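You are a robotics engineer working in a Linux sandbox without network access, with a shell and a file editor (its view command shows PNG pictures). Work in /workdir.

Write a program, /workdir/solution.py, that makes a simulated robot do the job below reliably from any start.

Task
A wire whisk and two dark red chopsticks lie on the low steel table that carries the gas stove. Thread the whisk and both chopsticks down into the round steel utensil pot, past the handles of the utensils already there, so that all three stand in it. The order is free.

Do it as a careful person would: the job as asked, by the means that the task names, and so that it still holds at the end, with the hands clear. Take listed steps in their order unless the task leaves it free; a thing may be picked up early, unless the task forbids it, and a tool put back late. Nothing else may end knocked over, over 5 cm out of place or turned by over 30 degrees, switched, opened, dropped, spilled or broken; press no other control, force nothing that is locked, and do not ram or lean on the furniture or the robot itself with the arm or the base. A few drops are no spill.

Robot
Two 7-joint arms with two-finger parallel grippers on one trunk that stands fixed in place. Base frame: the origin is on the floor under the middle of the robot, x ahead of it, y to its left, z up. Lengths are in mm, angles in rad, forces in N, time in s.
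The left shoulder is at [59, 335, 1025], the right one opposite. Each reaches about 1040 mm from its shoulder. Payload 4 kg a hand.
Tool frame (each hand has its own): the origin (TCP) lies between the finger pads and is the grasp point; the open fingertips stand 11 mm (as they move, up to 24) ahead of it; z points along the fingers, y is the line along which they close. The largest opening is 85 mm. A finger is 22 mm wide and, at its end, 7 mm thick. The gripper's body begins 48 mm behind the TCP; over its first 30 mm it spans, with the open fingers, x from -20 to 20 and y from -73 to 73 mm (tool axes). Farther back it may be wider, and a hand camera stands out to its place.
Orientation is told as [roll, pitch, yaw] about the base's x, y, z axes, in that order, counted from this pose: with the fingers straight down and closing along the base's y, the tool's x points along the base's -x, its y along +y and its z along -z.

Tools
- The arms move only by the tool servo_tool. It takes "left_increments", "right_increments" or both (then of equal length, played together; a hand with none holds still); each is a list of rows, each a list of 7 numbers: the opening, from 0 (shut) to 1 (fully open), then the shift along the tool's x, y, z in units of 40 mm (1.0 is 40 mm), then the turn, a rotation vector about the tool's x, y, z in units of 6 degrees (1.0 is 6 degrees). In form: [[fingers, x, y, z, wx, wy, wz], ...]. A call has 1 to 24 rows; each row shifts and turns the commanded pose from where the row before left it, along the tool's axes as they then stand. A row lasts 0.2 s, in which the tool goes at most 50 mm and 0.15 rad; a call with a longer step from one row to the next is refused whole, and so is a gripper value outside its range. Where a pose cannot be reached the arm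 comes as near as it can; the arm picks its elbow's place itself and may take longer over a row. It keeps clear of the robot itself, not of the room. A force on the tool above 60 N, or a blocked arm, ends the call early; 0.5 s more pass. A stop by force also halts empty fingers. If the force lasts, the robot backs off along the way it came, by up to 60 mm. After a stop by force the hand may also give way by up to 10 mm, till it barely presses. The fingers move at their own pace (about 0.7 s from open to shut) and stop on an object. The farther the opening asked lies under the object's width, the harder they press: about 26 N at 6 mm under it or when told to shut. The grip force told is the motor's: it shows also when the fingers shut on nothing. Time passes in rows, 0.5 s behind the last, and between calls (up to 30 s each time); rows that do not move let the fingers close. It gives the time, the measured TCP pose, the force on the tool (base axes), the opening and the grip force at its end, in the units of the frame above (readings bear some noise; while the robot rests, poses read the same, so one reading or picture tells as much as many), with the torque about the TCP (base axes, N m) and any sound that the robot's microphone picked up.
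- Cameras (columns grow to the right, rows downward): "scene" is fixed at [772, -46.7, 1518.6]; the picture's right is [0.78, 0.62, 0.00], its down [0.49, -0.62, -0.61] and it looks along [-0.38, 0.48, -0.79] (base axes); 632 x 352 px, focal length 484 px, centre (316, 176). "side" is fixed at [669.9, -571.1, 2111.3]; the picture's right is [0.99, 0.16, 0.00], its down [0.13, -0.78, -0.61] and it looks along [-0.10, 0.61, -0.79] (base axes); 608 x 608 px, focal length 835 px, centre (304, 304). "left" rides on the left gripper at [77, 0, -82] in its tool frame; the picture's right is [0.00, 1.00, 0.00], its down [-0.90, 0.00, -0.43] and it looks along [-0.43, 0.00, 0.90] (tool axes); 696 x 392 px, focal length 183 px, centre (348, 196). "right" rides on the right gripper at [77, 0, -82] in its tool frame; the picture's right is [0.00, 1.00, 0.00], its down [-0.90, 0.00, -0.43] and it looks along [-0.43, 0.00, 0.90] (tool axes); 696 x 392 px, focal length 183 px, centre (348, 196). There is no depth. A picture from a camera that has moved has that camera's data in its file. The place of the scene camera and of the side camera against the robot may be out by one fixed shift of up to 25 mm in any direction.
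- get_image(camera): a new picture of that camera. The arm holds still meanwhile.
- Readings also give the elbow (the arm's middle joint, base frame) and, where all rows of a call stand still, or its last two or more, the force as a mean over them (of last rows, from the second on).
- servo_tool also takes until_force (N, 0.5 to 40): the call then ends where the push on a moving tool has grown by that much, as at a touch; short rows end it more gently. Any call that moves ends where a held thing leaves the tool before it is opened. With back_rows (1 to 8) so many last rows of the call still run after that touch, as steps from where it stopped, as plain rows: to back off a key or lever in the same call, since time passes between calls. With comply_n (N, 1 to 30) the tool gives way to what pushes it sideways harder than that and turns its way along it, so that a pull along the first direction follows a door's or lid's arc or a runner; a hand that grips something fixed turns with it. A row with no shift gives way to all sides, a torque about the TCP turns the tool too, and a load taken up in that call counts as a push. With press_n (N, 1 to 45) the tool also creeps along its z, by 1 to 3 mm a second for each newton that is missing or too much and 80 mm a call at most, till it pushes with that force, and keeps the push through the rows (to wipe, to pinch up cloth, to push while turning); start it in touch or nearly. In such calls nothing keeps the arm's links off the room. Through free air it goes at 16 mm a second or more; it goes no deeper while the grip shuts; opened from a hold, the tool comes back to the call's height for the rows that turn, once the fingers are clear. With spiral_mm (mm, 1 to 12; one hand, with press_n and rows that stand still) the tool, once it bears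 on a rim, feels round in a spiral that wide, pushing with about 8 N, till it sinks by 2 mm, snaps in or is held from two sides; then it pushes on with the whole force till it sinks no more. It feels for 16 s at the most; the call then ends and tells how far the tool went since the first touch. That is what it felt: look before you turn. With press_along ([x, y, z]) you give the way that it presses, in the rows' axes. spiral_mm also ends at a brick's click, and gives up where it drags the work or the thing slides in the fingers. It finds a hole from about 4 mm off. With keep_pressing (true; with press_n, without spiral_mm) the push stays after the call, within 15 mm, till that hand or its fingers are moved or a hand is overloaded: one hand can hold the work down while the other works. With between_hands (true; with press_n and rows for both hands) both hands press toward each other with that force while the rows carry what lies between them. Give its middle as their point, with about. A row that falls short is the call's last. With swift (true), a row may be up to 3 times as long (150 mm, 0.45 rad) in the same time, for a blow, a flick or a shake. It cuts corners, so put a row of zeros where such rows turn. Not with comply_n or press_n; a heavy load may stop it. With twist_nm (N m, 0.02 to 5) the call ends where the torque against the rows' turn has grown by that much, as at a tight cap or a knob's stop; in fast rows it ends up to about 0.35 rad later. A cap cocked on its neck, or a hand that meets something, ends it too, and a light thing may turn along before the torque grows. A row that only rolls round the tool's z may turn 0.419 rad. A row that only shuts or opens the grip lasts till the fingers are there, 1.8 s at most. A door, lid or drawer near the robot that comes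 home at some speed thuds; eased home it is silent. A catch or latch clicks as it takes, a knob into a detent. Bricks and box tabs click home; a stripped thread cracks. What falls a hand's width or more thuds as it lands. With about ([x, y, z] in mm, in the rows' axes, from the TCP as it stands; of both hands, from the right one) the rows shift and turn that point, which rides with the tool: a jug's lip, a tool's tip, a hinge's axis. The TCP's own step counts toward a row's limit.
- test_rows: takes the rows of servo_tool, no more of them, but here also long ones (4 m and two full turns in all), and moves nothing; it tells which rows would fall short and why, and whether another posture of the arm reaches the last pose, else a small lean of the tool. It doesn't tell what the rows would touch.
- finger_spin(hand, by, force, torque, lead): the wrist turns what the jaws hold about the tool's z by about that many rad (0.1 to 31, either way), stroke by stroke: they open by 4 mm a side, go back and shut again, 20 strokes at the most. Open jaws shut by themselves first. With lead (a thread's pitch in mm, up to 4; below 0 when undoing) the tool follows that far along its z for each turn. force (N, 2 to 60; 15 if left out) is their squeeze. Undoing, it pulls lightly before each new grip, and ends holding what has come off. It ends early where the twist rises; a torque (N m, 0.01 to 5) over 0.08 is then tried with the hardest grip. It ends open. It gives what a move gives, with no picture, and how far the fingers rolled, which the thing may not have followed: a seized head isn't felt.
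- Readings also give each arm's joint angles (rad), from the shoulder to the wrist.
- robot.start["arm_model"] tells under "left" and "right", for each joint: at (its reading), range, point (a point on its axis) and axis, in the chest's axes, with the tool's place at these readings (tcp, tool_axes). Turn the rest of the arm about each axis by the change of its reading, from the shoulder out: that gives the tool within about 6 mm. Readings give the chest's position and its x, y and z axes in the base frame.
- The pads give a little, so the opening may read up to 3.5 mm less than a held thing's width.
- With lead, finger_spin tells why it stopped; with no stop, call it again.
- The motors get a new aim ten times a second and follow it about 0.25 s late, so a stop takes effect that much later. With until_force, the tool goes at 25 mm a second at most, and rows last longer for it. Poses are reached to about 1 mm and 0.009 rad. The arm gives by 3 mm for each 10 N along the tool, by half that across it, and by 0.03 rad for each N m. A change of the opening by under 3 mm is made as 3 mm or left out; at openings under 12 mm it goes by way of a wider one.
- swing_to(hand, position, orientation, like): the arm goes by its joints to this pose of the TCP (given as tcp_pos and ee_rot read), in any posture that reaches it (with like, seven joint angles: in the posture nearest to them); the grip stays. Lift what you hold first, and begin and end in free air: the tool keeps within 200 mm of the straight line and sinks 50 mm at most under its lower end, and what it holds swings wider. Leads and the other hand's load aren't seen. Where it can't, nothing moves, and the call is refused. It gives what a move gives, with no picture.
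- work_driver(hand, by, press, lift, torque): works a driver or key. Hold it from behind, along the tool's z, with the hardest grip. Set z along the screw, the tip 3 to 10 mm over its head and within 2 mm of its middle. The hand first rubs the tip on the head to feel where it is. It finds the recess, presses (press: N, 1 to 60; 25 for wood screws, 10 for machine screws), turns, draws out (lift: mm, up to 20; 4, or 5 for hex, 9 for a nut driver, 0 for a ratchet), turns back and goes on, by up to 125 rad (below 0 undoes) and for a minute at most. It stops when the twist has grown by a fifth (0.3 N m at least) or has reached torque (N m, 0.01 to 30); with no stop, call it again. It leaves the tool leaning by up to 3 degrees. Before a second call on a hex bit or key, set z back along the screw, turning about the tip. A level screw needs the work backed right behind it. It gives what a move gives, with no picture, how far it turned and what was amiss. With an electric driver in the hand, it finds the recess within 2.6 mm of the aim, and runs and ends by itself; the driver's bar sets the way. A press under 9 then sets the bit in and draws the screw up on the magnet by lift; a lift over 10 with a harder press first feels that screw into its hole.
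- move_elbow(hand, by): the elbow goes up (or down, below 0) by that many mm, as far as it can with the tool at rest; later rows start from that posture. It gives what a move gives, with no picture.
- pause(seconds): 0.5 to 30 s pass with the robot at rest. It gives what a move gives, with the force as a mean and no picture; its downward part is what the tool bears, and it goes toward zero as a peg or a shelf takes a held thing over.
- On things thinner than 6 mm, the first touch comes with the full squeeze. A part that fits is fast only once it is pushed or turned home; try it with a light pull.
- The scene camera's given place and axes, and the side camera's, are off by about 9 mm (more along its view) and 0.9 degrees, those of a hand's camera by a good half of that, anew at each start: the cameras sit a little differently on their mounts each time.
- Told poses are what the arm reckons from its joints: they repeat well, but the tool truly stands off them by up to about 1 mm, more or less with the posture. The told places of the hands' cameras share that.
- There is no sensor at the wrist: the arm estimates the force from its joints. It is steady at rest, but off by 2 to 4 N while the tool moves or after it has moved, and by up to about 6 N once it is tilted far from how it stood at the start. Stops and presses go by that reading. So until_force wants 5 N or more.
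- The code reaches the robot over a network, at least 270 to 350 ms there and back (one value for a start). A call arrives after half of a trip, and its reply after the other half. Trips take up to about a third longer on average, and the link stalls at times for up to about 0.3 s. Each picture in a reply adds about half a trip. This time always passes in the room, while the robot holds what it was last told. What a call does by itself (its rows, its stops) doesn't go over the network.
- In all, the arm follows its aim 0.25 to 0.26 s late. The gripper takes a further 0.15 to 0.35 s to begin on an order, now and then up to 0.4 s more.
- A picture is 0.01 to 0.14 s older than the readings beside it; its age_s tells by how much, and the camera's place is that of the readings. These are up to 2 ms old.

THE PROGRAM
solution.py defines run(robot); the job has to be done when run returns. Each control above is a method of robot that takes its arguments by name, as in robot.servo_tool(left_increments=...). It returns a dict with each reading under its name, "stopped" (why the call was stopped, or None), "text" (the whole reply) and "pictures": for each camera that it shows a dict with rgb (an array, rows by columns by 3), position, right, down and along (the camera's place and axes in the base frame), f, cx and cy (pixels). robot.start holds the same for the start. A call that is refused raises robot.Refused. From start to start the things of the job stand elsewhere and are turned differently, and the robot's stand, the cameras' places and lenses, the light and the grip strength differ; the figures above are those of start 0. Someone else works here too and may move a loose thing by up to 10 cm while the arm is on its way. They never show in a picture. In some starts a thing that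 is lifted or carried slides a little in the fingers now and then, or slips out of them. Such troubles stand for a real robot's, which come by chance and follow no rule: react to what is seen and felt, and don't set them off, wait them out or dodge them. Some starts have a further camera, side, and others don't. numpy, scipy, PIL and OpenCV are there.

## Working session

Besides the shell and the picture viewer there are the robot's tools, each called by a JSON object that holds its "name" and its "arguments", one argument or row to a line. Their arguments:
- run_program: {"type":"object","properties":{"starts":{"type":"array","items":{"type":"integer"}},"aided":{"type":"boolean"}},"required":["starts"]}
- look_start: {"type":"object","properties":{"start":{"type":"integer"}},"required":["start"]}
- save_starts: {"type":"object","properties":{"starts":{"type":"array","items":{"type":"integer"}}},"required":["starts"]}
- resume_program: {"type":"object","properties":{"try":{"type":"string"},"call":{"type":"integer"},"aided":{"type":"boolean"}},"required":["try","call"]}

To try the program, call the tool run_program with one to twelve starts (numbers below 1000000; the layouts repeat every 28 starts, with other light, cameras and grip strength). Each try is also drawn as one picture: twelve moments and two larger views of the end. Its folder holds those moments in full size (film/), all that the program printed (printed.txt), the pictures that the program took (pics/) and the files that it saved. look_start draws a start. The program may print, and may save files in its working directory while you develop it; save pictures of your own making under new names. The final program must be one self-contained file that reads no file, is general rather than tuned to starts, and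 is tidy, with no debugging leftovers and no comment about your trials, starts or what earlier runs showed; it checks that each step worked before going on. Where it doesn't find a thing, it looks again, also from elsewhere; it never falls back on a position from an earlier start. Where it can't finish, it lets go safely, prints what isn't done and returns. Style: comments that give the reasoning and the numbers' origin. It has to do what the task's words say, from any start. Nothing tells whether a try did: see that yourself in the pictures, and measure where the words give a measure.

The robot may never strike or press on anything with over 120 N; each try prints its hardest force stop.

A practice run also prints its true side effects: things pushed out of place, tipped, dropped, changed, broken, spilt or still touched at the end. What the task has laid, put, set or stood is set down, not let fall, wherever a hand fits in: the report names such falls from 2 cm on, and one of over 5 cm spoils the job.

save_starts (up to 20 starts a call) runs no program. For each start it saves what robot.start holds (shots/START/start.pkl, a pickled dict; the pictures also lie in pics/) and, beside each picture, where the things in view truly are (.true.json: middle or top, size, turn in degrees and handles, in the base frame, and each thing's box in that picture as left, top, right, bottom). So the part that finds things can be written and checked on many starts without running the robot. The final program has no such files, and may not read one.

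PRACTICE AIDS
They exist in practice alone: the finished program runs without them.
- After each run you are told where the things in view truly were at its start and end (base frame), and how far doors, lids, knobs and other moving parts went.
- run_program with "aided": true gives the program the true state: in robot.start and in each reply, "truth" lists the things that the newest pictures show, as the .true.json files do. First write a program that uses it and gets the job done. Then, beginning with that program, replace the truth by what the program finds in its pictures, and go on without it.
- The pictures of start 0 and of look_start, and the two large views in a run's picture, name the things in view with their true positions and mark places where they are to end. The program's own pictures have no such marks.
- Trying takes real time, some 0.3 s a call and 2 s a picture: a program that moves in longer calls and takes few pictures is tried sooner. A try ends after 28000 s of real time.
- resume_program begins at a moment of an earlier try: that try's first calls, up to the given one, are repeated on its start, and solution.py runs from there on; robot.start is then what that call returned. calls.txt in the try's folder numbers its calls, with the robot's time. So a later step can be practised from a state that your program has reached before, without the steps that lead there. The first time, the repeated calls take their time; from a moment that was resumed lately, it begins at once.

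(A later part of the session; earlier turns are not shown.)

View /workdir/v/a.png

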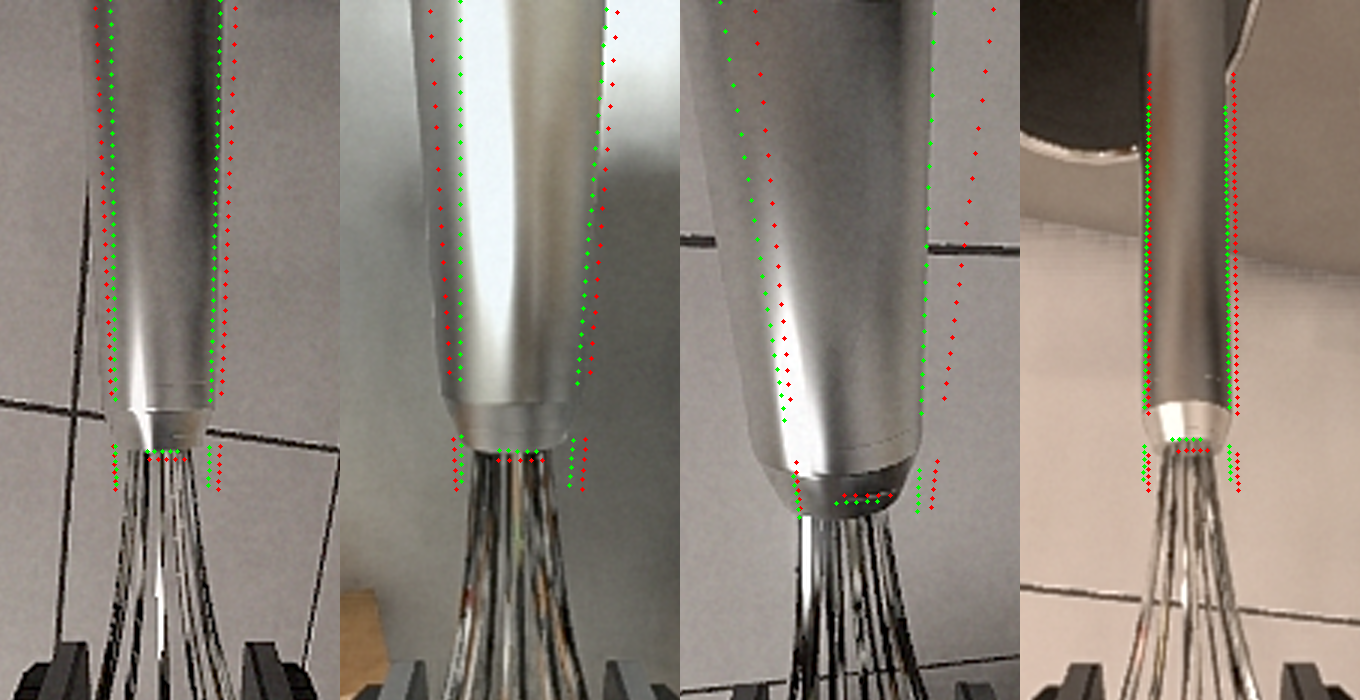

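```bash
cd /workdir && wc -l src/*.py dev/*.py && cat src/m1_geom.py src/m2_world.py
```

```text
   170 src/m1_geom.py
   118 src/m2_world.py
   202 src/m3_motion.py
   182 src/m4_plan.py
   216 src/m5a_view.py
    33 src/m5b_room.py
    53 src/m5c_items.py
   214 src/m6_job.py
    48 dev/aided.py
    36 dev/base.py
    83 dev/data.py
    12 dev/e1.py
    16 dev/e2.py
    34 dev/e3.py
    22 dev/e4.py
    40 dev/e5.py
    12 dev/e6.py
    46 dev/kin.py
     9 dev/lg.py
    23 dev/off.py
   103 dev/old_m5a.py
    63 dev/old_m5b.py
    33 dev/rec.py
    65 dev/sfm.py
    28 dev/sweep.py
    15 dev/t_e.py
    24 dev/t_e2.py
    20 dev/t_f.py
    12 dev/t_fine.py
    16 dev/t_g.py
    30 dev/t_g2.py
    11 dev/t_h.py
    15 dev/t_h2.py
     9 dev/t_h3.py
    26 dev/t_hw.py
    13 dev/t_hw2.py
    24 dev/t_i.py
    26 dev/t_m.py
     6 dev/t_p.py
    13 dev/t_plan.py
     5 dev/t_room.py
     5 dev/t_s.py
    37 dev/t_t.py
    37 dev/t_t2.py
    19 dev/t_u.py
     5 dev/t_v.py
    10 dev/t_w.py
    11 dev/t_w2.py
     6 dev/t_x.py
  2256 total
import copy
import itertools

import cv2
import numpy as np
from scipy import ndimage, optimize
from scipy.spatial.transform import Rotation

HANDS = ("left", "right")
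X, Y, Z = np.eye(3)
RNG = np.random.default_rng(0)


# ---------------------------------------------------------------- geometry
# Lengths are in mm. A pose is a 4 x 4 matrix, in the base frame unless said otherwise.

def unit(v):
    v = np.asarray(v, float)
    return v / np.linalg.norm(v, axis=-1, keepdims=True)


def turn(axis, degrees):
    return Rotation.from_rotvec(unit(axis) * np.radians(degrees)).as_matrix()


def pose(rotation=np.eye(3), place=(0, 0, 0)):
    result = np.eye(4)
    result[:3, :3], result[:3, 3] = rotation, place
    return result


def upright(place, yaw):
    return pose(turn(Z, yaw), place)


def axes(z, x_hint):
    """The rotation with this z axis whose x axis is nearest to the hint."""
    z = unit(z)
    x = unit(x_hint - z * np.dot(x_hint, z))
    return np.column_stack([x, np.cross(z, x), z])


def shifted(frame, step):
    result = np.array(frame)
    result[..., :3, 3] += step
    return result


def apply(frame, points):
    """Points of a frame (or of each frame of a stack) in the frame's parent."""
    points = np.asarray(points, float)
    if frame.ndim == 2:
        return points @ frame[:3, :3].T + frame[:3, 3]
    return points @ frame[:, :3, :3].transpose(0, 2, 1) + frame[:, None, :3, 3]


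def local(frame, points):
    return (np.asarray(points, float) - frame[:3, 3]) @ frame[:3, :3]


def box_distance(points, low, high):
    out = np.maximum(np.subtract(low, points), points - np.asarray(high))
    return np.linalg.norm(np.maximum(out, 0), axis=-1) + np.minimum(out.max(-1), 0)


def drum_distance(points, centre, radius, top):
    """Distance from an upright cylinder that reaches down without end."""
    out = np.hypot(points[..., 0] - centre[0], points[..., 1] - centre[1]) - radius
    up = points[..., 2] - top
    return np.hypot(np.maximum(out, 0), np.maximum(up, 0)) + np.minimum(np.maximum(out, up), 0)


def rod_distance(points, a, b, radius):
    points, span = points - np.asarray(a), np.subtract(b, a)
    share = np.clip(points @ span / (span @ span), 0, 1)
    return np.linalg.norm(points - share[..., None] * span, axis=-1) - radius


# ---------------------------------------------------------------- the robot's shape

TOOL_DOWN = np.diag([-1.0, 1.0, -1.0])     # the tool's axes at roll = pitch = yaw = 0
FULL_OPENING = 85.0
PAD_HALF, PAD_THICK = 11.0, 7.0

# The hand camera in the tool frame: its axes are the picture's right, its down and the view.
CAMERA = pose(axes([-0.43, 0, 0.90], Y), (77, 0, -82))


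def fingertip(width):
    """How far the fingertips stand ahead of the TCP: they ride on 57.5 mm links, from
    11 mm when open to 24 mm when shut."""
    return np.sqrt(57.5 ** 2 - (width / 2 - 5.5) ** 2) - 33.0


def pad_corners(width):
    return np.array([[x, side * (width / 2 + PAD_THICK), fingertip(width)]
                     for x in (-PAD_HALF, PAD_HALF) for side in (-1, 1)])


def hand_balls(width):
    """The hand as balls (x, y, z, radius) in the tool frame, measured from its outline in
    pictures. The first four are the corners of the fingertips."""
    half, tip, share = width / 2, fingertip(width), width / FULL_OPENING
    bend = np.array([half + 25.5, tip - 51])
    knuckle = np.array([55.3 + 6.7 * share, -63.5 - 23.5 * share])
    finger = [(7.5, half + 3.5, tip - 3.5, 3.5), (7.5, half + 5, tip - 19, 5),
              (7, half + 11, tip - 37, 8), (6, *bend, 7.5), (5, *(bend + knuckle) / 2, 8),
              (5, *knuckle, 8.5), (12, half / 2 + 12, tip / 2 - 60, 9)]
    balls = [(sx * x, sy * y, z, r) for x, y, z, r in finger for sx in (-1, 1) for sy in (-1, 1)]
    balls += [(0, 16, -88, 31), (0, -16, -88, 31), (0, 0, -122, 41), (-38, 0, -102, 21)]
    balls += [(0, 0, z, 45) for z in (-155, -190, -230, -270, -310)]
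    balls += [(81, 0, -98, 27), (55, 0, -125, 22)]                  # camera and its bracket
    balls += [(62, y, -155, 25) for y in (-28, 0, 28)]              # the housing behind it
    return np.array(balls, float)


class Arm:
    """Kinematics of one arm, from the joint axes that the robot tells at the start."""

    def __init__(self, start, hand):
        model = start["arm_model"][hand]
        chest = pose(np.array(start["chest axes"], float).T, start["chest position"])
        self.at = np.array(model["at"])
        self.low, self.high = np.array(model["range"]).T
        self.points = apply(chest, model["point"])
        self.axes = unit(np.array(model["axis"]) @ chest[:3, :3].T)
        rotation = Rotation.from_matrix(np.array(model["tool_axes"]).T).as_matrix()
        self.tool = chest @ pose(rotation, model["tcp"])
        self.cross = np.array([np.cross(np.eye(3), axis) for axis in self.axes])
        self.shoulder = self.points[1]

    def forward(self, q):
        """Tool poses, joint places and joint axes for a stack of postures."""
        angle = np.atleast_2d(q) - self.at
        n = len(angle)
        rotation, shift = np.broadcast_to(np.eye(3), (n, 3, 3)), np.zeros((n, 3))
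        points, directions = np.empty((n, 7, 3)), np.empty((n, 7, 3))
        for j, cross in enumerate(self.cross):
            points[:, j] = rotation @ self.points[j] + shift
            directions[:, j] = rotation @ self.axes[j]
            a = angle[:, j, None, None]
            rotation = rotation @ (np.eye(3) + np.sin(a) * cross + (1 - np.cos(a)) * (cross @ cross))
            shift = points[:, j] - rotation @ self.points[j]
        moved = np.tile(np.eye(4), (n, 1, 1))
        moved[:, :3, :3], moved[:, :3, 3] = rotation, shift
        return moved @ self.tool, points, directions

    def inverse(self, goal, q, steps=30, margin=0.12):
        """Damped least squares from the postures q; gives postures and which of them arrived.
        The margin keeps the joints off their stops, where rows would fall short."""
        q = np.array(np.atleast_2d(q), float)
        lever = 400.0       # weighs 400 mm like one rad
        for _ in range(steps):
            tool, points, directions = self.forward(q)
            spin = goal[..., :3, :3] @ tool[:, :3, :3].transpose(0, 2, 1)
            error = np.c_[(goal[..., :3, 3] - tool[:, :3, 3]) / lever,
                          Rotation.from_matrix(spin).as_rotvec()]
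            rates = np.concatenate(
                [np.cross(directions, tool[:, None, :3, 3] - points) / lever, directions], 2)
            gram = rates.transpose(0, 2, 1) @ rates + 1e-3 * np.eye(6)
            step = (rates @ np.linalg.solve(gram, error[..., None]))[..., 0]
            step *= np.minimum(1, 0.4 / (abs(step).max(1, keepdims=True) + 1e-9))
            q = np.clip(q + step, self.low + margin, self.high - margin)
        return q, np.linalg.norm(error, axis=1) < 0.003

    def strain(self, q):
        """A cost that favours a high elbow, joints far from their stops and a bent arm."""
        elbow = self.forward(q)[1][:, 3, 2] - self.shoulder[2]
        q = np.atleast_2d(q)
        return (2 * (q / self.high) ** 10).sum(1) - elbow / 300 + 4 * np.maximum(0.7 - q[:, 3], 0)


# ---------------------------------------------------------------- the shapes of the things
# Sizes were measured by triangulation with the hand cameras. Where the shapes stand is
# found anew in every run.
#
# The bay is the strip of table between the worktop (right) and the stove (left). Its frame
# has the origin at the table top's front right corner, x to the wall, y to the stove.

FAR = 3000
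TABLE = ((0, 0, -FAR), (680, FAR, 0))
FURNITURE = [
    ((0, 0, -30), (17, FAR, 7)),                # the table's raised front lip
    ((680, -FAR, -FAR), (FAR, FAR, FAR)),       # wall
    ((-32, -FAR, 78), (680, -5, 120)),          # worktop
    ((-25, -FAR, -FAR), (680, -17, 80)),        # cabinet under it
    ((-32, -FAR, 0), (680, -290, 420)),         # whatever stands on the worktop
    ((37, 374, 0), (470, 1100, 148)),           # stove
    ((48, 366, 135), (470, 1100, 157)),         # its top plate
    ((15, 490, 0), (470, 1100, 200)),           # its knobs and pan supports
    ((230, 235, 695), (680, 1400, FAR)),        # hood, in two steps
    ((40, 235, 800), (680, 1400, FAR)),
]
WOK = ((265, 545), 168, 345)                    # centre, radius, top of the lid's knob
WOK_HANDLE = ((155, 422, 245), (52, 310, 262), 16)

# The knife block in its own frame (origin under its middle): side outline (x, z), half width.
BLOCK_OUTLINE = np.array([(-100, 0), (-100, 50), (5, 140), (100, 32), (100, 0)], float)
BLOCK_HALF = 45

# The pot in its own frame (origin under its middle); its three utensils lean toward -y.
POT_RADIUS, POT_RIM, POT_FLOOR = 60, 150, 4
HANDLES = [((-9, -30, 120), (-33, -85, 210), 18), ((13, -25, 120), (19, -91, 210), 15)]    # as rods
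HEADS = [((-32, -100, 230), (-33, -112, 243), 42), ((28, -90, 225), (30, -110, 255), 48)]

# Radius against length, from the whisk's handle end and from the chopstick's thin end.
PROFILES = {
    "whisk": ([0, 13, 120, 130, 176, 196, 216, 237, 262, 280, 289],
              [6, 10, 10, 7, 17, 21, 24.5, 28, 25, 14, 3]),
    "chopstick": ([0, 220], [1.75, 3.15]),
}


class Item:
    """The whisk or a chopstick, given by the two ends of its axis in the profile's order."""

    def __init__(self, kind, first, last):
        self.kind = kind
        self.length = PROFILES[kind][0][-1]
        self.ends = np.array([first, last], float)
        self.middle = self.ends.mean(0)
        self.along = unit(self.ends[1] - self.ends[0])

    @classmethod
    def lying(cls, kind, middle, heading, table):
        """An item at rest on the table. The whisk lies on its handle's end and on two of
        its ten wires, which lifts its axis from 9 to 30 mm."""
        half = PROFILES[kind][0][-1] / 2 * np.array([np.cos(heading), np.sin(heading)])
        low, high = (9, 30) if kind == "whisk" else PROFILES[kind][1]
        return cls(kind, [*(middle[:2] - half), table + low], [*(middle[:2] + half), table + high])

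    def at(self, s):
        return self.middle + np.multiply.outer(np.asarray(s) - self.length / 2, self.along)

    def radius(self, s):
        return np.interp(s, *PROFILES[self.kind])

    def balls(self):
        s = np.linspace(3, self.length - (25 if self.kind == "whisk" else 3), 12)
        return np.c_[self.at(s), self.radius(s)]

    def rods(self):
        parts = [(3, 217, 3)]
        if self.kind == "whisk":
            parts = [(8, 150, 10), (170, 200, 19), (225, 261, 28)]
        return [(self.at(a), self.at(b), radius) for a, b, radius in parts]

    def moved(self, frame):
        return Item(self.kind, *apply(frame, self.ends))


class World:
    """What is known of the room, as a distance field."""

    def __init__(self, bay, block, pot):
        self.bay, self.block, self.pot = bay, block, pot
        self.lying = []         # the items seen on the table
        self.standing = []      # rods round what has been put into the pot, in the pot's frame

    @property
    def table(self):
        return self.bay[2, 3]

    def block_distance(self, points):
        points = local(self.block, points)
        sides = np.diff(BLOCK_OUTLINE, axis=0)
        normals = unit(sides[:, ::-1] * [-1, 1])
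        out = (points[..., ::2] @ normals.T - (BLOCK_OUTLINE[:-1] * normals).sum(1)).max(-1)
        aside = abs(points[..., 1]) - BLOCK_HALF
        return np.hypot(np.maximum(out, 0), np.maximum(aside, 0)) + np.minimum(np.maximum(out, aside), 0)

    def distance(self, points, skip=()):
        """Signed distance to the nearest thing; skip may hold "table", "pot" and items."""
        in_bay, in_pot = local(self.bay, points), local(self.pot, points)
        boxes = FURNITURE if "table" in skip else FURNITURE + [TABLE]
        parts = [box_distance(in_bay, *box) for box in boxes]
        parts += [drum_distance(in_bay, *WOK), rod_distance(in_bay, *WOK_HANDLE),
                  self.block_distance(points)]
        if "pot" not in skip:
            parts.append(drum_distance(in_pot, (0, 0), POT_RADIUS, POT_RIM))
            parts += [rod_distance(in_pot, *rod) for rod in HANDLES + HEADS + self.standing]
        parts += [rod_distance(points, *rod)
                  for item in self.lying if item not in skip for rod in item.rods()]
        return np.min(parts, axis=0)

    def gap(self, tools, balls, skip=()):
        """The least clearance of balls that ride on the tool, for each pose of a stack."""
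        return (self.distance(apply(tools, balls[:, :3]), skip) - balls[:, 3]).min(-1)
```

```bash
cd /workdir && cat src/m3_motion.py src/m4_plan.py
```

```text
# ---------------------------------------------------------------- moving

class Setback(Exception):
    """A step did not work; the hand is to be freed and the scene looked at anew."""


def other(hand):
    return HANDS[hand == "left"]


class Body:
    """The robot's controls, with the newest readings kept."""

    def __init__(self, robot):
        self.robot, self.reading = robot, robot.start
        self.arms = {hand: Arm(robot.start, hand) for hand in HANDS}
        self.opening = dict.fromkeys(HANDS, FULL_OPENING)       # as last ordered
        self.held = dict.fromkeys(HANDS)                        # an Item in the tool frame
        self.world = None

    def tool(self, hand):
        rotation = Rotation.from_euler("xyz", self.reading[hand + "_ee_rot"]).as_matrix()
        return pose(rotation @ TOOL_DOWN, self.reading[hand + "_tcp_pos"])

    def joints(self, hand):
        return np.array(self.reading[hand + "_joint angles"])

    def width(self, hand):
        return self.reading[hand + "_width"]

    def rows(self, hand, rows, **stops):
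        """Plays rows; tells why they were stopped, if they were."""
        for first in range(0, len(rows), 24):
            self.reading = self.robot.servo_tool(**{hand + "_increments": rows[first:first + 24]}, **stops)
            if self.reading["stopped"]:
                return self.reading["stopped"]
        return None

    def fingers(self, hand, opening):
        """Five still rows cover the gripper's delay and its travel."""
        self.opening[hand] = opening
        self.rows(hand, [[opening / FULL_OPENING] + [0.0] * 6] * 5)

    def follow(self, hand, goals, step, **stops):
        """Straight moves from pose to pose, in rows of at most step mm and 0.07 rad."""
        rows = []
        for now, goal in zip([self.tool(hand), *goals], goals):
            shift = goal[:3, 3] - now[:3, 3]
            spin = Rotation.from_matrix(now[:3, :3].T @ goal[:3, :3]).as_rotvec()
            n = int(max(np.linalg.norm(shift) / step, np.linalg.norm(spin) / 0.07)) + 1
            for i in range(n):
                rotation = now[:3, :3] @ Rotation.from_rotvec(spin * i / n).as_matrix()
                rows.append([self.opening[hand] / FULL_OPENING, *(rotation.T @ shift / n / 40).tolist(),
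                             *(spin / n / np.radians(6)).tolist()])
        return self.rows(hand, rows, **stops)

    def line(self, hand, goal, step=25, **stops):
        return self.follow(hand, [goal], step, **stops)

    def feel(self, hand, goal, force, expected=0, step=5):
        """Goes toward a pose until something is touched; gives the way that was left.
        The force estimate wanders by up to 4 N, so a touch with more than the expected way
        left counts only if a second push gets no farther."""
        left = np.inf
        for _ in range(10):
            stopped = self.line(hand, goal, step, until_force=force)
            before, left = left, np.linalg.norm(goal[:3, 3] - self.tool(hand)[:3, 3])
            if not stopped or left <= expected or before - left < 2 or self.lost(hand):
                break
        return left

    def lost(self, hand):
        """Whether the fingers have shut on nothing: a chopstick's thin end reads over 2 mm."""
        return self.held[hand] is not None and self.width(hand) < 1.5

    def balls(self, hand):
        balls = hand_balls(self.width(hand))
        return balls if self.held[hand] is None else np.r_[balls, self.held[hand].balls()]

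    def robot_rods(self, hand):
        """The trunk and the other arm, as rods."""
        joints = self.arms[other(hand)].forward(self.joints(other(hand)))[1][0]
        tool, shoulder = self.tool(other(hand)), self.arms[hand].shoulder
        foot = shoulder * [1, 1, 0] + [0, 0, 690]       # the beam that carries both arms
        return [(joints[1], joints[3], 60), (joints[3], joints[5], 55), (joints[5], tool[:3, 3], 50),
                (apply(tool, [30, 0, -150]), apply(tool, [30, 0, -50]), 80),
                (foot, foot * [1, -1, 1], 130), (foot, shoulder, 70), (foot * [1, -1, 1], joints[1], 70)]

    def gap(self, hand, q, balls, skip=(), alone=False):
        """Clearance of the arm and of what rides on its tool, for a stack of postures;
        alone leaves the rest of the robot out."""
        tools, joints, _ = self.arms[hand].forward(q)
        share = np.linspace(0, 0.8, 5)[:, None]
        forearm = joints[:, 3, None] * (1 - share) + joints[:, 5, None] * share
        points = np.concatenate([apply(tools, balls[:, :3]), forearm], 1)
        parts = [self.world.distance(points, skip)]
        if not alone:
            parts += [rod_distance(points, *rod) - 30 for rod in self.robot_rods(hand)]
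        return (np.min(parts, axis=0) - np.r_[balls[:, 3], [52] * 5]).min(1)

    def route(self, hand, goal, room=25):
        """Postures that lead to the goal posture with room mm to spare (less near the ends,
        if they are tight), or None. Two knots between the ends are optimised, from several
        guesses. What is carried is kept low over the bay, where it can be picked up again."""
        arm, start, balls = self.arms[hand], self.joints(hand), self.balls(hand)
        ends = np.array([start, goal])
        end_gaps, end_places = self.gap(hand, ends, balls), arm.forward(ends)[0][:, :3, 3]

        def postures(knots, count):
            knots = knots.reshape(-1, 2, 7)
            chain = np.concatenate([ends[None, :1].repeat(len(knots), 0), knots,
                                    ends[None, 1:].repeat(len(knots), 0)], 1)
            t = np.linspace(0, 3, count)
            return np.maximum(0, 1 - abs(t[:, None] - np.arange(4))) @ chain, chain

        def shortfall(q):
            places = arm.forward(q)[0][:, :3, 3]
            away = np.linalg.norm(places[:, None] - end_places, axis=2)
            return np.minimum(room, (end_gaps + 0.15 * away).min(1)) - self.gap(hand, q, balls)

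        def residuals(knots):
            q, chain = postures(knots, 31)
            n, q = len(q), q.reshape(-1, 7)
            parts = [np.maximum(shortfall(q), 0) / 4, np.diff(chain, axis=1) * [2, 2, 1.4, 1.4, .8, .8, .5]]
            if self.held[hand] is not None:
                middle = local(self.world.bay, apply(arm.forward(q)[0], [self.held[hand].middle])[:, 0])
                parts.append(np.maximum(box_distance(middle, (130, 80, 0), (450, 290, 280)), 0) / 150)
            return np.concatenate([part.reshape(n, -1) for part in parts], 1)

        def slopes(knots):
            values = residuals(knots + np.r_[np.zeros((1, 14)), 2e-3 * np.eye(14)])
            return (values[1:] - values[0]).T / 2e-3

        def clear(knots):
            return shortfall(postures(knots, 151)[0][0]).max() < 0.25 * room - 3

        straight = (start + np.outer([1 / 3, 2 / 3], goal - start)).ravel()
        if self.held[hand] is None and clear(straight):
            return ends
        bounds = np.tile(arm.low + 0.05, 2), np.tile(arm.high - 0.05, 2)
        for spread in (0.0, 0.7, 1.0, 1.0, 1.5, 1.5, 2.0, 2.0):
            noise = RNG.normal(size=(40, 7)) * [.2, .25, .3, .35, .5, .4, .5]
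            guesses = np.clip(straight + spread * np.tile(noise, 2), *bounds)[:40 if spread else 1]
            guess = guesses[np.argmin((residuals(guesses) ** 2).sum(1))]
            knots = optimize.least_squares(lambda k: residuals(k)[0], guess, slopes, bounds,
                                           max_nfev=25, ftol=0.005).x
            if clear(knots):
                return postures(knots, 4)[0][0]
        return None

    def travel(self, hand, goal):
        """Swings to a posture along a clear route, in hops of at most 0.7 rad a joint, over
        which the robot's own way between two postures stays close to the planned one."""
        route = self.route(hand, goal)
        if route is None:
            raise Setback("no clear way for the %s arm" % hand)
        for a, b in zip(route, route[1:]):
            hops = int(abs(b - a).max() / 0.7) + 1
            for q in np.linspace(a, b, hops + 1)[1:]:
                self.swing(hand, q)

    def swing(self, hand, q):
        """One hop. Where the robot refuses it, as it may with a straight wrist, the tool follows
        the same path in rows."""
        arm = self.arms[hand]
        tool = arm.forward(q)[0][0]
        try:
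            self.reading = self.robot.swing_to(
                hand=hand, position=tool[:3, 3].tolist(), like=q.tolist(),
                orientation=Rotation.from_matrix(tool[:3, :3] @ TOOL_DOWN).as_euler("xyz").tolist())
            stopped = self.reading["stopped"]
        except self.robot.Refused:
            stopped = self.follow(hand, arm.forward(np.linspace(self.joints(hand), q, 6)[1:])[0], 20)
        if stopped or self.lost(hand):
            raise Setback("a swing ended early: %s" % (stopped or "the hand is empty"))

    def best_postures(self, hand, goals, balls, skip=(), near=None, alone=False):
        """For each pose of a stack, the most comfortable clear posture and its cost
        (infinite where there is none)."""
        arm, seeds = self.arms[hand], 16
        near = self.joints(hand) if near is None else near
        toward = goals[:, :3, 3].mean(0) - arm.shoulder
        q = [0, 0.8, 0, 1.2, 0, 0.8, 0] + RNG.uniform(-1, 1, (len(goals), seeds, 7)) * [.8, .4, 1.1, .4, 2, .8, 3]
        q[..., 0] += np.arctan2(toward[1], toward[0]) * arm.axes[0, 2]
        q[:, 0] = near
        q, arrived = arm.inverse(np.repeat(goals, seeds, 0), q.reshape(-1, 7))
        cost = arm.strain(q) + 0.15 * np.linalg.norm(q - near, axis=1)
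        cost[~arrived] = np.inf
        if arrived.any():
            gap = self.gap(hand, q[arrived], balls, skip, alone)
            cost[arrived] += np.where(gap > 0, np.maximum(15 - gap, 0) / 10, np.inf)
        best = cost.reshape(-1, seeds).argmin(1) + seeds * np.arange(len(goals))
        return q[best], cost[best]

    def go(self, hand, goals, penalties=0):
        """Travels to the best of some poses."""
        q, cost = self.best_postures(hand, np.array(goals), self.balls(hand))
        if not np.isfinite(cost.min()):
            raise Setback("out of the %s arm's reach" % hand)
        self.travel(hand, q[np.argmin(cost + penalties)])


# ---------------------------------------------------------------- choosing grips

APPROACH = 90           # the straight way in and out along the fingers
OPENINGS = {"whisk": 62.0, "chopstick": 20.0}       # about 8 mm of room on either side
GRIP_ROOM = 4           # the least clearance of the hand at a grip: twice the error of the survey

# The utensils leave a gap 36 mm wide along the pot's near wall. The slots are in the pot's
# frame: the foot on the floor, and a lean of 10 degrees away from the hand and the utensils'
# heads, so that what is let go settles out of the way. Later slots are for when one is blocked.
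SLOTS = {"whisk": [(-38, 10), (-40, 0), (-34, 19), (-36, 6)],
         "chopstick": [(-42, -17), (-46, -8), (-37, -24), (-40, -12)]}
SLOT_AXIS = turn(Z, 56) @ turn(Y, 10) @ Z
HOVER = POT_RIM + 25    # the way from the floor to where the lower end is clear of the rim


def grips(item, table):
    """Tool poses that take an item near the end that will be up, as (pose, the item in the tool
    frame with its lower end first, cost). That end stays over the rim, so the hand can set the
    item down on the pot's floor. A tool pitched toward the lower end comes in from higher up."""
    if item.kind == "whisk":
        # On the neck, which wedges in the pads when it hangs. The ten wires lie 36 degrees
        # apart, and a roll of 18 degrees puts two on each pad: on one it would swivel.
        options = itertools.product([0], (200, 210), (-12, 0, 12, 24), (-18, 18, 0))
    else:
        options = itertools.product([0, 1], (208, 198, 190), (0, 10, 20, 30, 40), [0])
    width = OPENINGS[item.kind]
    for (low, s, pitch, roll), side in itertools.product(options, (1,)):
        down = item.along * (1 if low else -1)
        across = unit(np.cross(down, Z))
        z = turn(down, roll) @ turn(across, pitch) @ np.cross(down, across)
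        rotation = axes(z, down * side)
        # The pad's edge that is farthest from the lower end lies at s; it reaches as deep
        # as the table allows, but no more than 12 mm past the axis.
        edge = item.at(item.length - s if low else s)
        tool = pose(rotation, edge - rotation @ [-side * PAD_HALF, 0, fingertip(width)])
        spare = apply(tool, pad_corners(width))[:, 2].min() - table - (2 if item.kind == "whisk" else 0.5)
        tool = shifted(tool, z * min(spare / -z[2], 12))
        if item.kind == "whisk":
            cost = 2.0 * (roll == 0) + abs(pitch - 24) / 30
        else:
            cost = 2.0 * low + abs(pitch - 40) / 15 + abs(s - 203) / 25
        in_hand = item.moved(np.linalg.inv(tool))
        yield tool, Item(item.kind, *in_hand.ends[::-1]) if low else in_hand, cost


def way_in(tool, length=APPROACH, count=5):
    """Poses along the fingers' line, from the pose itself backward."""
    return shifted(np.tile(tool, (count, 1, 1)), -np.outer(np.linspace(0, length, count), tool[:3, 2]))


def clear_grips(world, item, skip=()):
    """The grips that the hand fits in at and that lift the item freely, the best first."""
    found, skip = [], ("table", item, *skip)
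    for tool, in_hand, cost in grips(item, world.table):
        way = way_in(tool)
        room = world.gap(way, hand_balls(OPENINGS[item.kind]), skip).min()
        rubbing = world.gap(way, in_hand.balls(), skip)
        if room >= GRIP_ROOM and rubbing.min() >= min(rubbing[0], 4) - 1:
            found.append((tool, in_hand, cost + max(14 - room, 0) / 4))
    return sorted(found, key=lambda grip: grip[2])


def settings(world, in_hand, slot):
    """Tool poses that stand a held item in a slot, from all sides that the hand fits in
    from, with their costs."""
    foot, up = apply(world.pot, [*slot, POT_FLOOR]), world.pot[:3, :3] @ SLOT_AXIS
    from_item = np.linalg.inv(pose(axes(in_hand.along, Z), in_hand.ends[0]))
    tools = np.array([pose(axes(up, world.pot[:3, :3] @ turn(Z, heading) @ X), foot) @ from_item
                      for heading in range(-60, 90, 10)])
    balls = hand_balls(OPENINGS[in_hand.kind])
    room = np.min([world.gap(shifted(tools, up * d), balls) for d in np.linspace(0, HOVER, 8)], 0)
    return tools[room > 0], np.maximum(20 - room[room > 0], 0) / 4


def plan_setting(body, hand, in_hand, slot, near):
    """The best (cost, posture over the pot, tool pose in the pot) for setting a held item in, or None."""
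    tools, costs = settings(body.world, in_hand, slot)
    if not len(tools):
        return None
    arm, up = body.arms[hand], body.world.pot[:3, :3] @ SLOT_AXIS
    q, strain = body.best_postures(hand, tools, hand_balls(OPENINGS[in_hand.kind]), near=near, alone=True)
    for share in (0.33, 0.67, 1):
        q, arrived = arm.inverse(shifted(tools, up * HOVER * share), q, steps=8)
        costs = np.where(arrived, costs, np.inf)
    costs = costs + strain + arm.strain(q)
    best = np.argmin(costs)
    return (costs[best], q[best], tools[best]) if np.isfinite(costs[best]) else None


def postures_before(body, hand, tools, width, skip):
    """For tool poses at the table: the postures at the start of the way in, and their costs."""
    arm = body.arms[hand]
    q, costs = body.best_postures(hand, tools, hand_balls(width), skip, alone=True)
    q, arrived = arm.inverse(shifted(tools, -APPROACH * tools[:, :3, 2]), q, steps=10)
    return q, np.where(arrived, costs + arm.strain(q), np.inf)


def plan_pick(body, item, skip=()):
    """The best (hand, posture before the grip, index into grips) from which the item can
    also be set into the pot, or None."""
    found = clear_grips(body.world, item, skip)[:16]
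    best = None
    for hand in HANDS if found else ():
        tools = np.array([grip[0] for grip in found])
        q, costs = postures_before(body, hand, tools, OPENINGS[item.kind], ("table", item, *skip))
        costs = costs + [grip[2] for grip in found]
        for i in np.argsort(costs)[:5]:
            if np.isfinite(costs[i]):
                setting = plan_setting(body, hand, found[i][1], SLOTS[item.kind][0], q[i])
                if setting and (best is None or costs[i] + setting[0] < best[0]):
                    best = costs[i] + setting[0], hand, q[i], found[i][0], found[i][1]
    return best and best[1:]


def nudges(world, item):
    """Pushes from the side, as (point on the item, way of the push, the item afterward).
    An item rests on its two ends; pushed near one, it turns about the other."""
    if item.kind == "whisk":
        options = [(160, 10), (180, 10), (30, 237), (60, 237)]
    else:
        options = [(205, 0), (175, 0), (145, 0), (15, 220), (45, 220), (75, 220)]
    for (s, rest), side, length in itertools.product(options, (1, -1), (20, 35, 50, 65, 85)):
        point, pivot = item.at(s), item.at(rest)
        push = side * length * unit(np.cross(item.along, Z))
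        angle = np.degrees(np.arctan(np.cross(point - pivot, push)[2] / (s - rest) ** 2))
        yield s, push, item.moved(upright(pivot, angle) @ pose(place=-pivot))


def pushing_tools(world, item, s, push):
    """Poses of the shut hand beside an item, 7 mm off it and 2 mm over the table, that
    stay clear through the push, with their costs. Leaning the way it pushes, the hand
    gets in beside a wall."""
    ahead = unit(push)
    corners, tools, costs = pad_corners(0), [], []
    for lean, pitch, spin in itertools.product((5, 15, 25, 35), (-25, 0, 25), range(0, 360, 45)):
        z = turn(np.cross(ahead, Z), lean).T @ turn(ahead, pitch) @ -Z
        rotation = axes(z, ahead) @ turn(Z, spin)
        tips = corners @ rotation.T
        lowest = tips[np.argmin(tips[:, 2])]
        # The leaning finger overhangs its lowest corner up to the item's height.
        off = item.radius(s) + 7 + (item.at(s)[2] - world.table) * np.tan(np.radians(lean))
        place = item.at(s) - ahead * (off + ((tips - lowest) @ ahead).max())
        place[2] = world.table + 2
        tools.append(pose(rotation, place - lowest))
        costs.append(abs(lean - 15) / 20 + abs(pitch) / 25 + 1.5 * (spin % 90 > 0))
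    tools, balls, skip = np.array(tools), hand_balls(0), ("table", item)
    room = np.min([world.gap(shifted(tools, push * share - back * tools[:, :3, 2]), balls, skip)
                   for share in (0, 0.6, 1.2) for back in (0, APPROACH / 2, APPROACH)], 0)
    fits = room >= GRIP_ROOM
    return tools[fits], (costs + np.maximum(12 - room, 0) / 3)[fits]


def plan_nudge(body, item):
    """The best (hand, posture before it, tool pose, way) of a push that leaves the item where
    it can be taken, or None."""
    world, outcomes = body.world, []
    before = world.gap(pose()[None], item.balls(), ("table", item))[0]
    for s, push, after in nudges(world, item):
        room = world.gap(pose()[None], after.balls(), ("table", item))[0]
        found = room >= min(before, 4) - 1 and clear_grips(world, after, (item,))
        if found:
            outcomes.append((found[0][2] + np.linalg.norm(push) / 100, s, push, after))
    tried = 0
    for _, s, push, after in sorted(outcomes, key=lambda outcome: outcome[0]):
        tools, costs = pushing_tools(world, item, s, push)
        if not len(tools):
            continue
        keep = np.argsort(costs)[:24]
        options = []
        for hand in HANDS:
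            q, strain = postures_before(body, hand, tools[keep], 0, ("table", item))
            i = np.argmin(strain + costs[keep])
            options.append((strain[i] + costs[keep][i], hand, q[i], tools[keep][i], push + 7 * unit(push)))
        best = min(options, key=lambda option: option[0])
        if np.isfinite(best[0]) and plan_pick(body, after, (item,)):
            return best[1:]
        tried += 1
        if tried == 10:
            break
    return None
```

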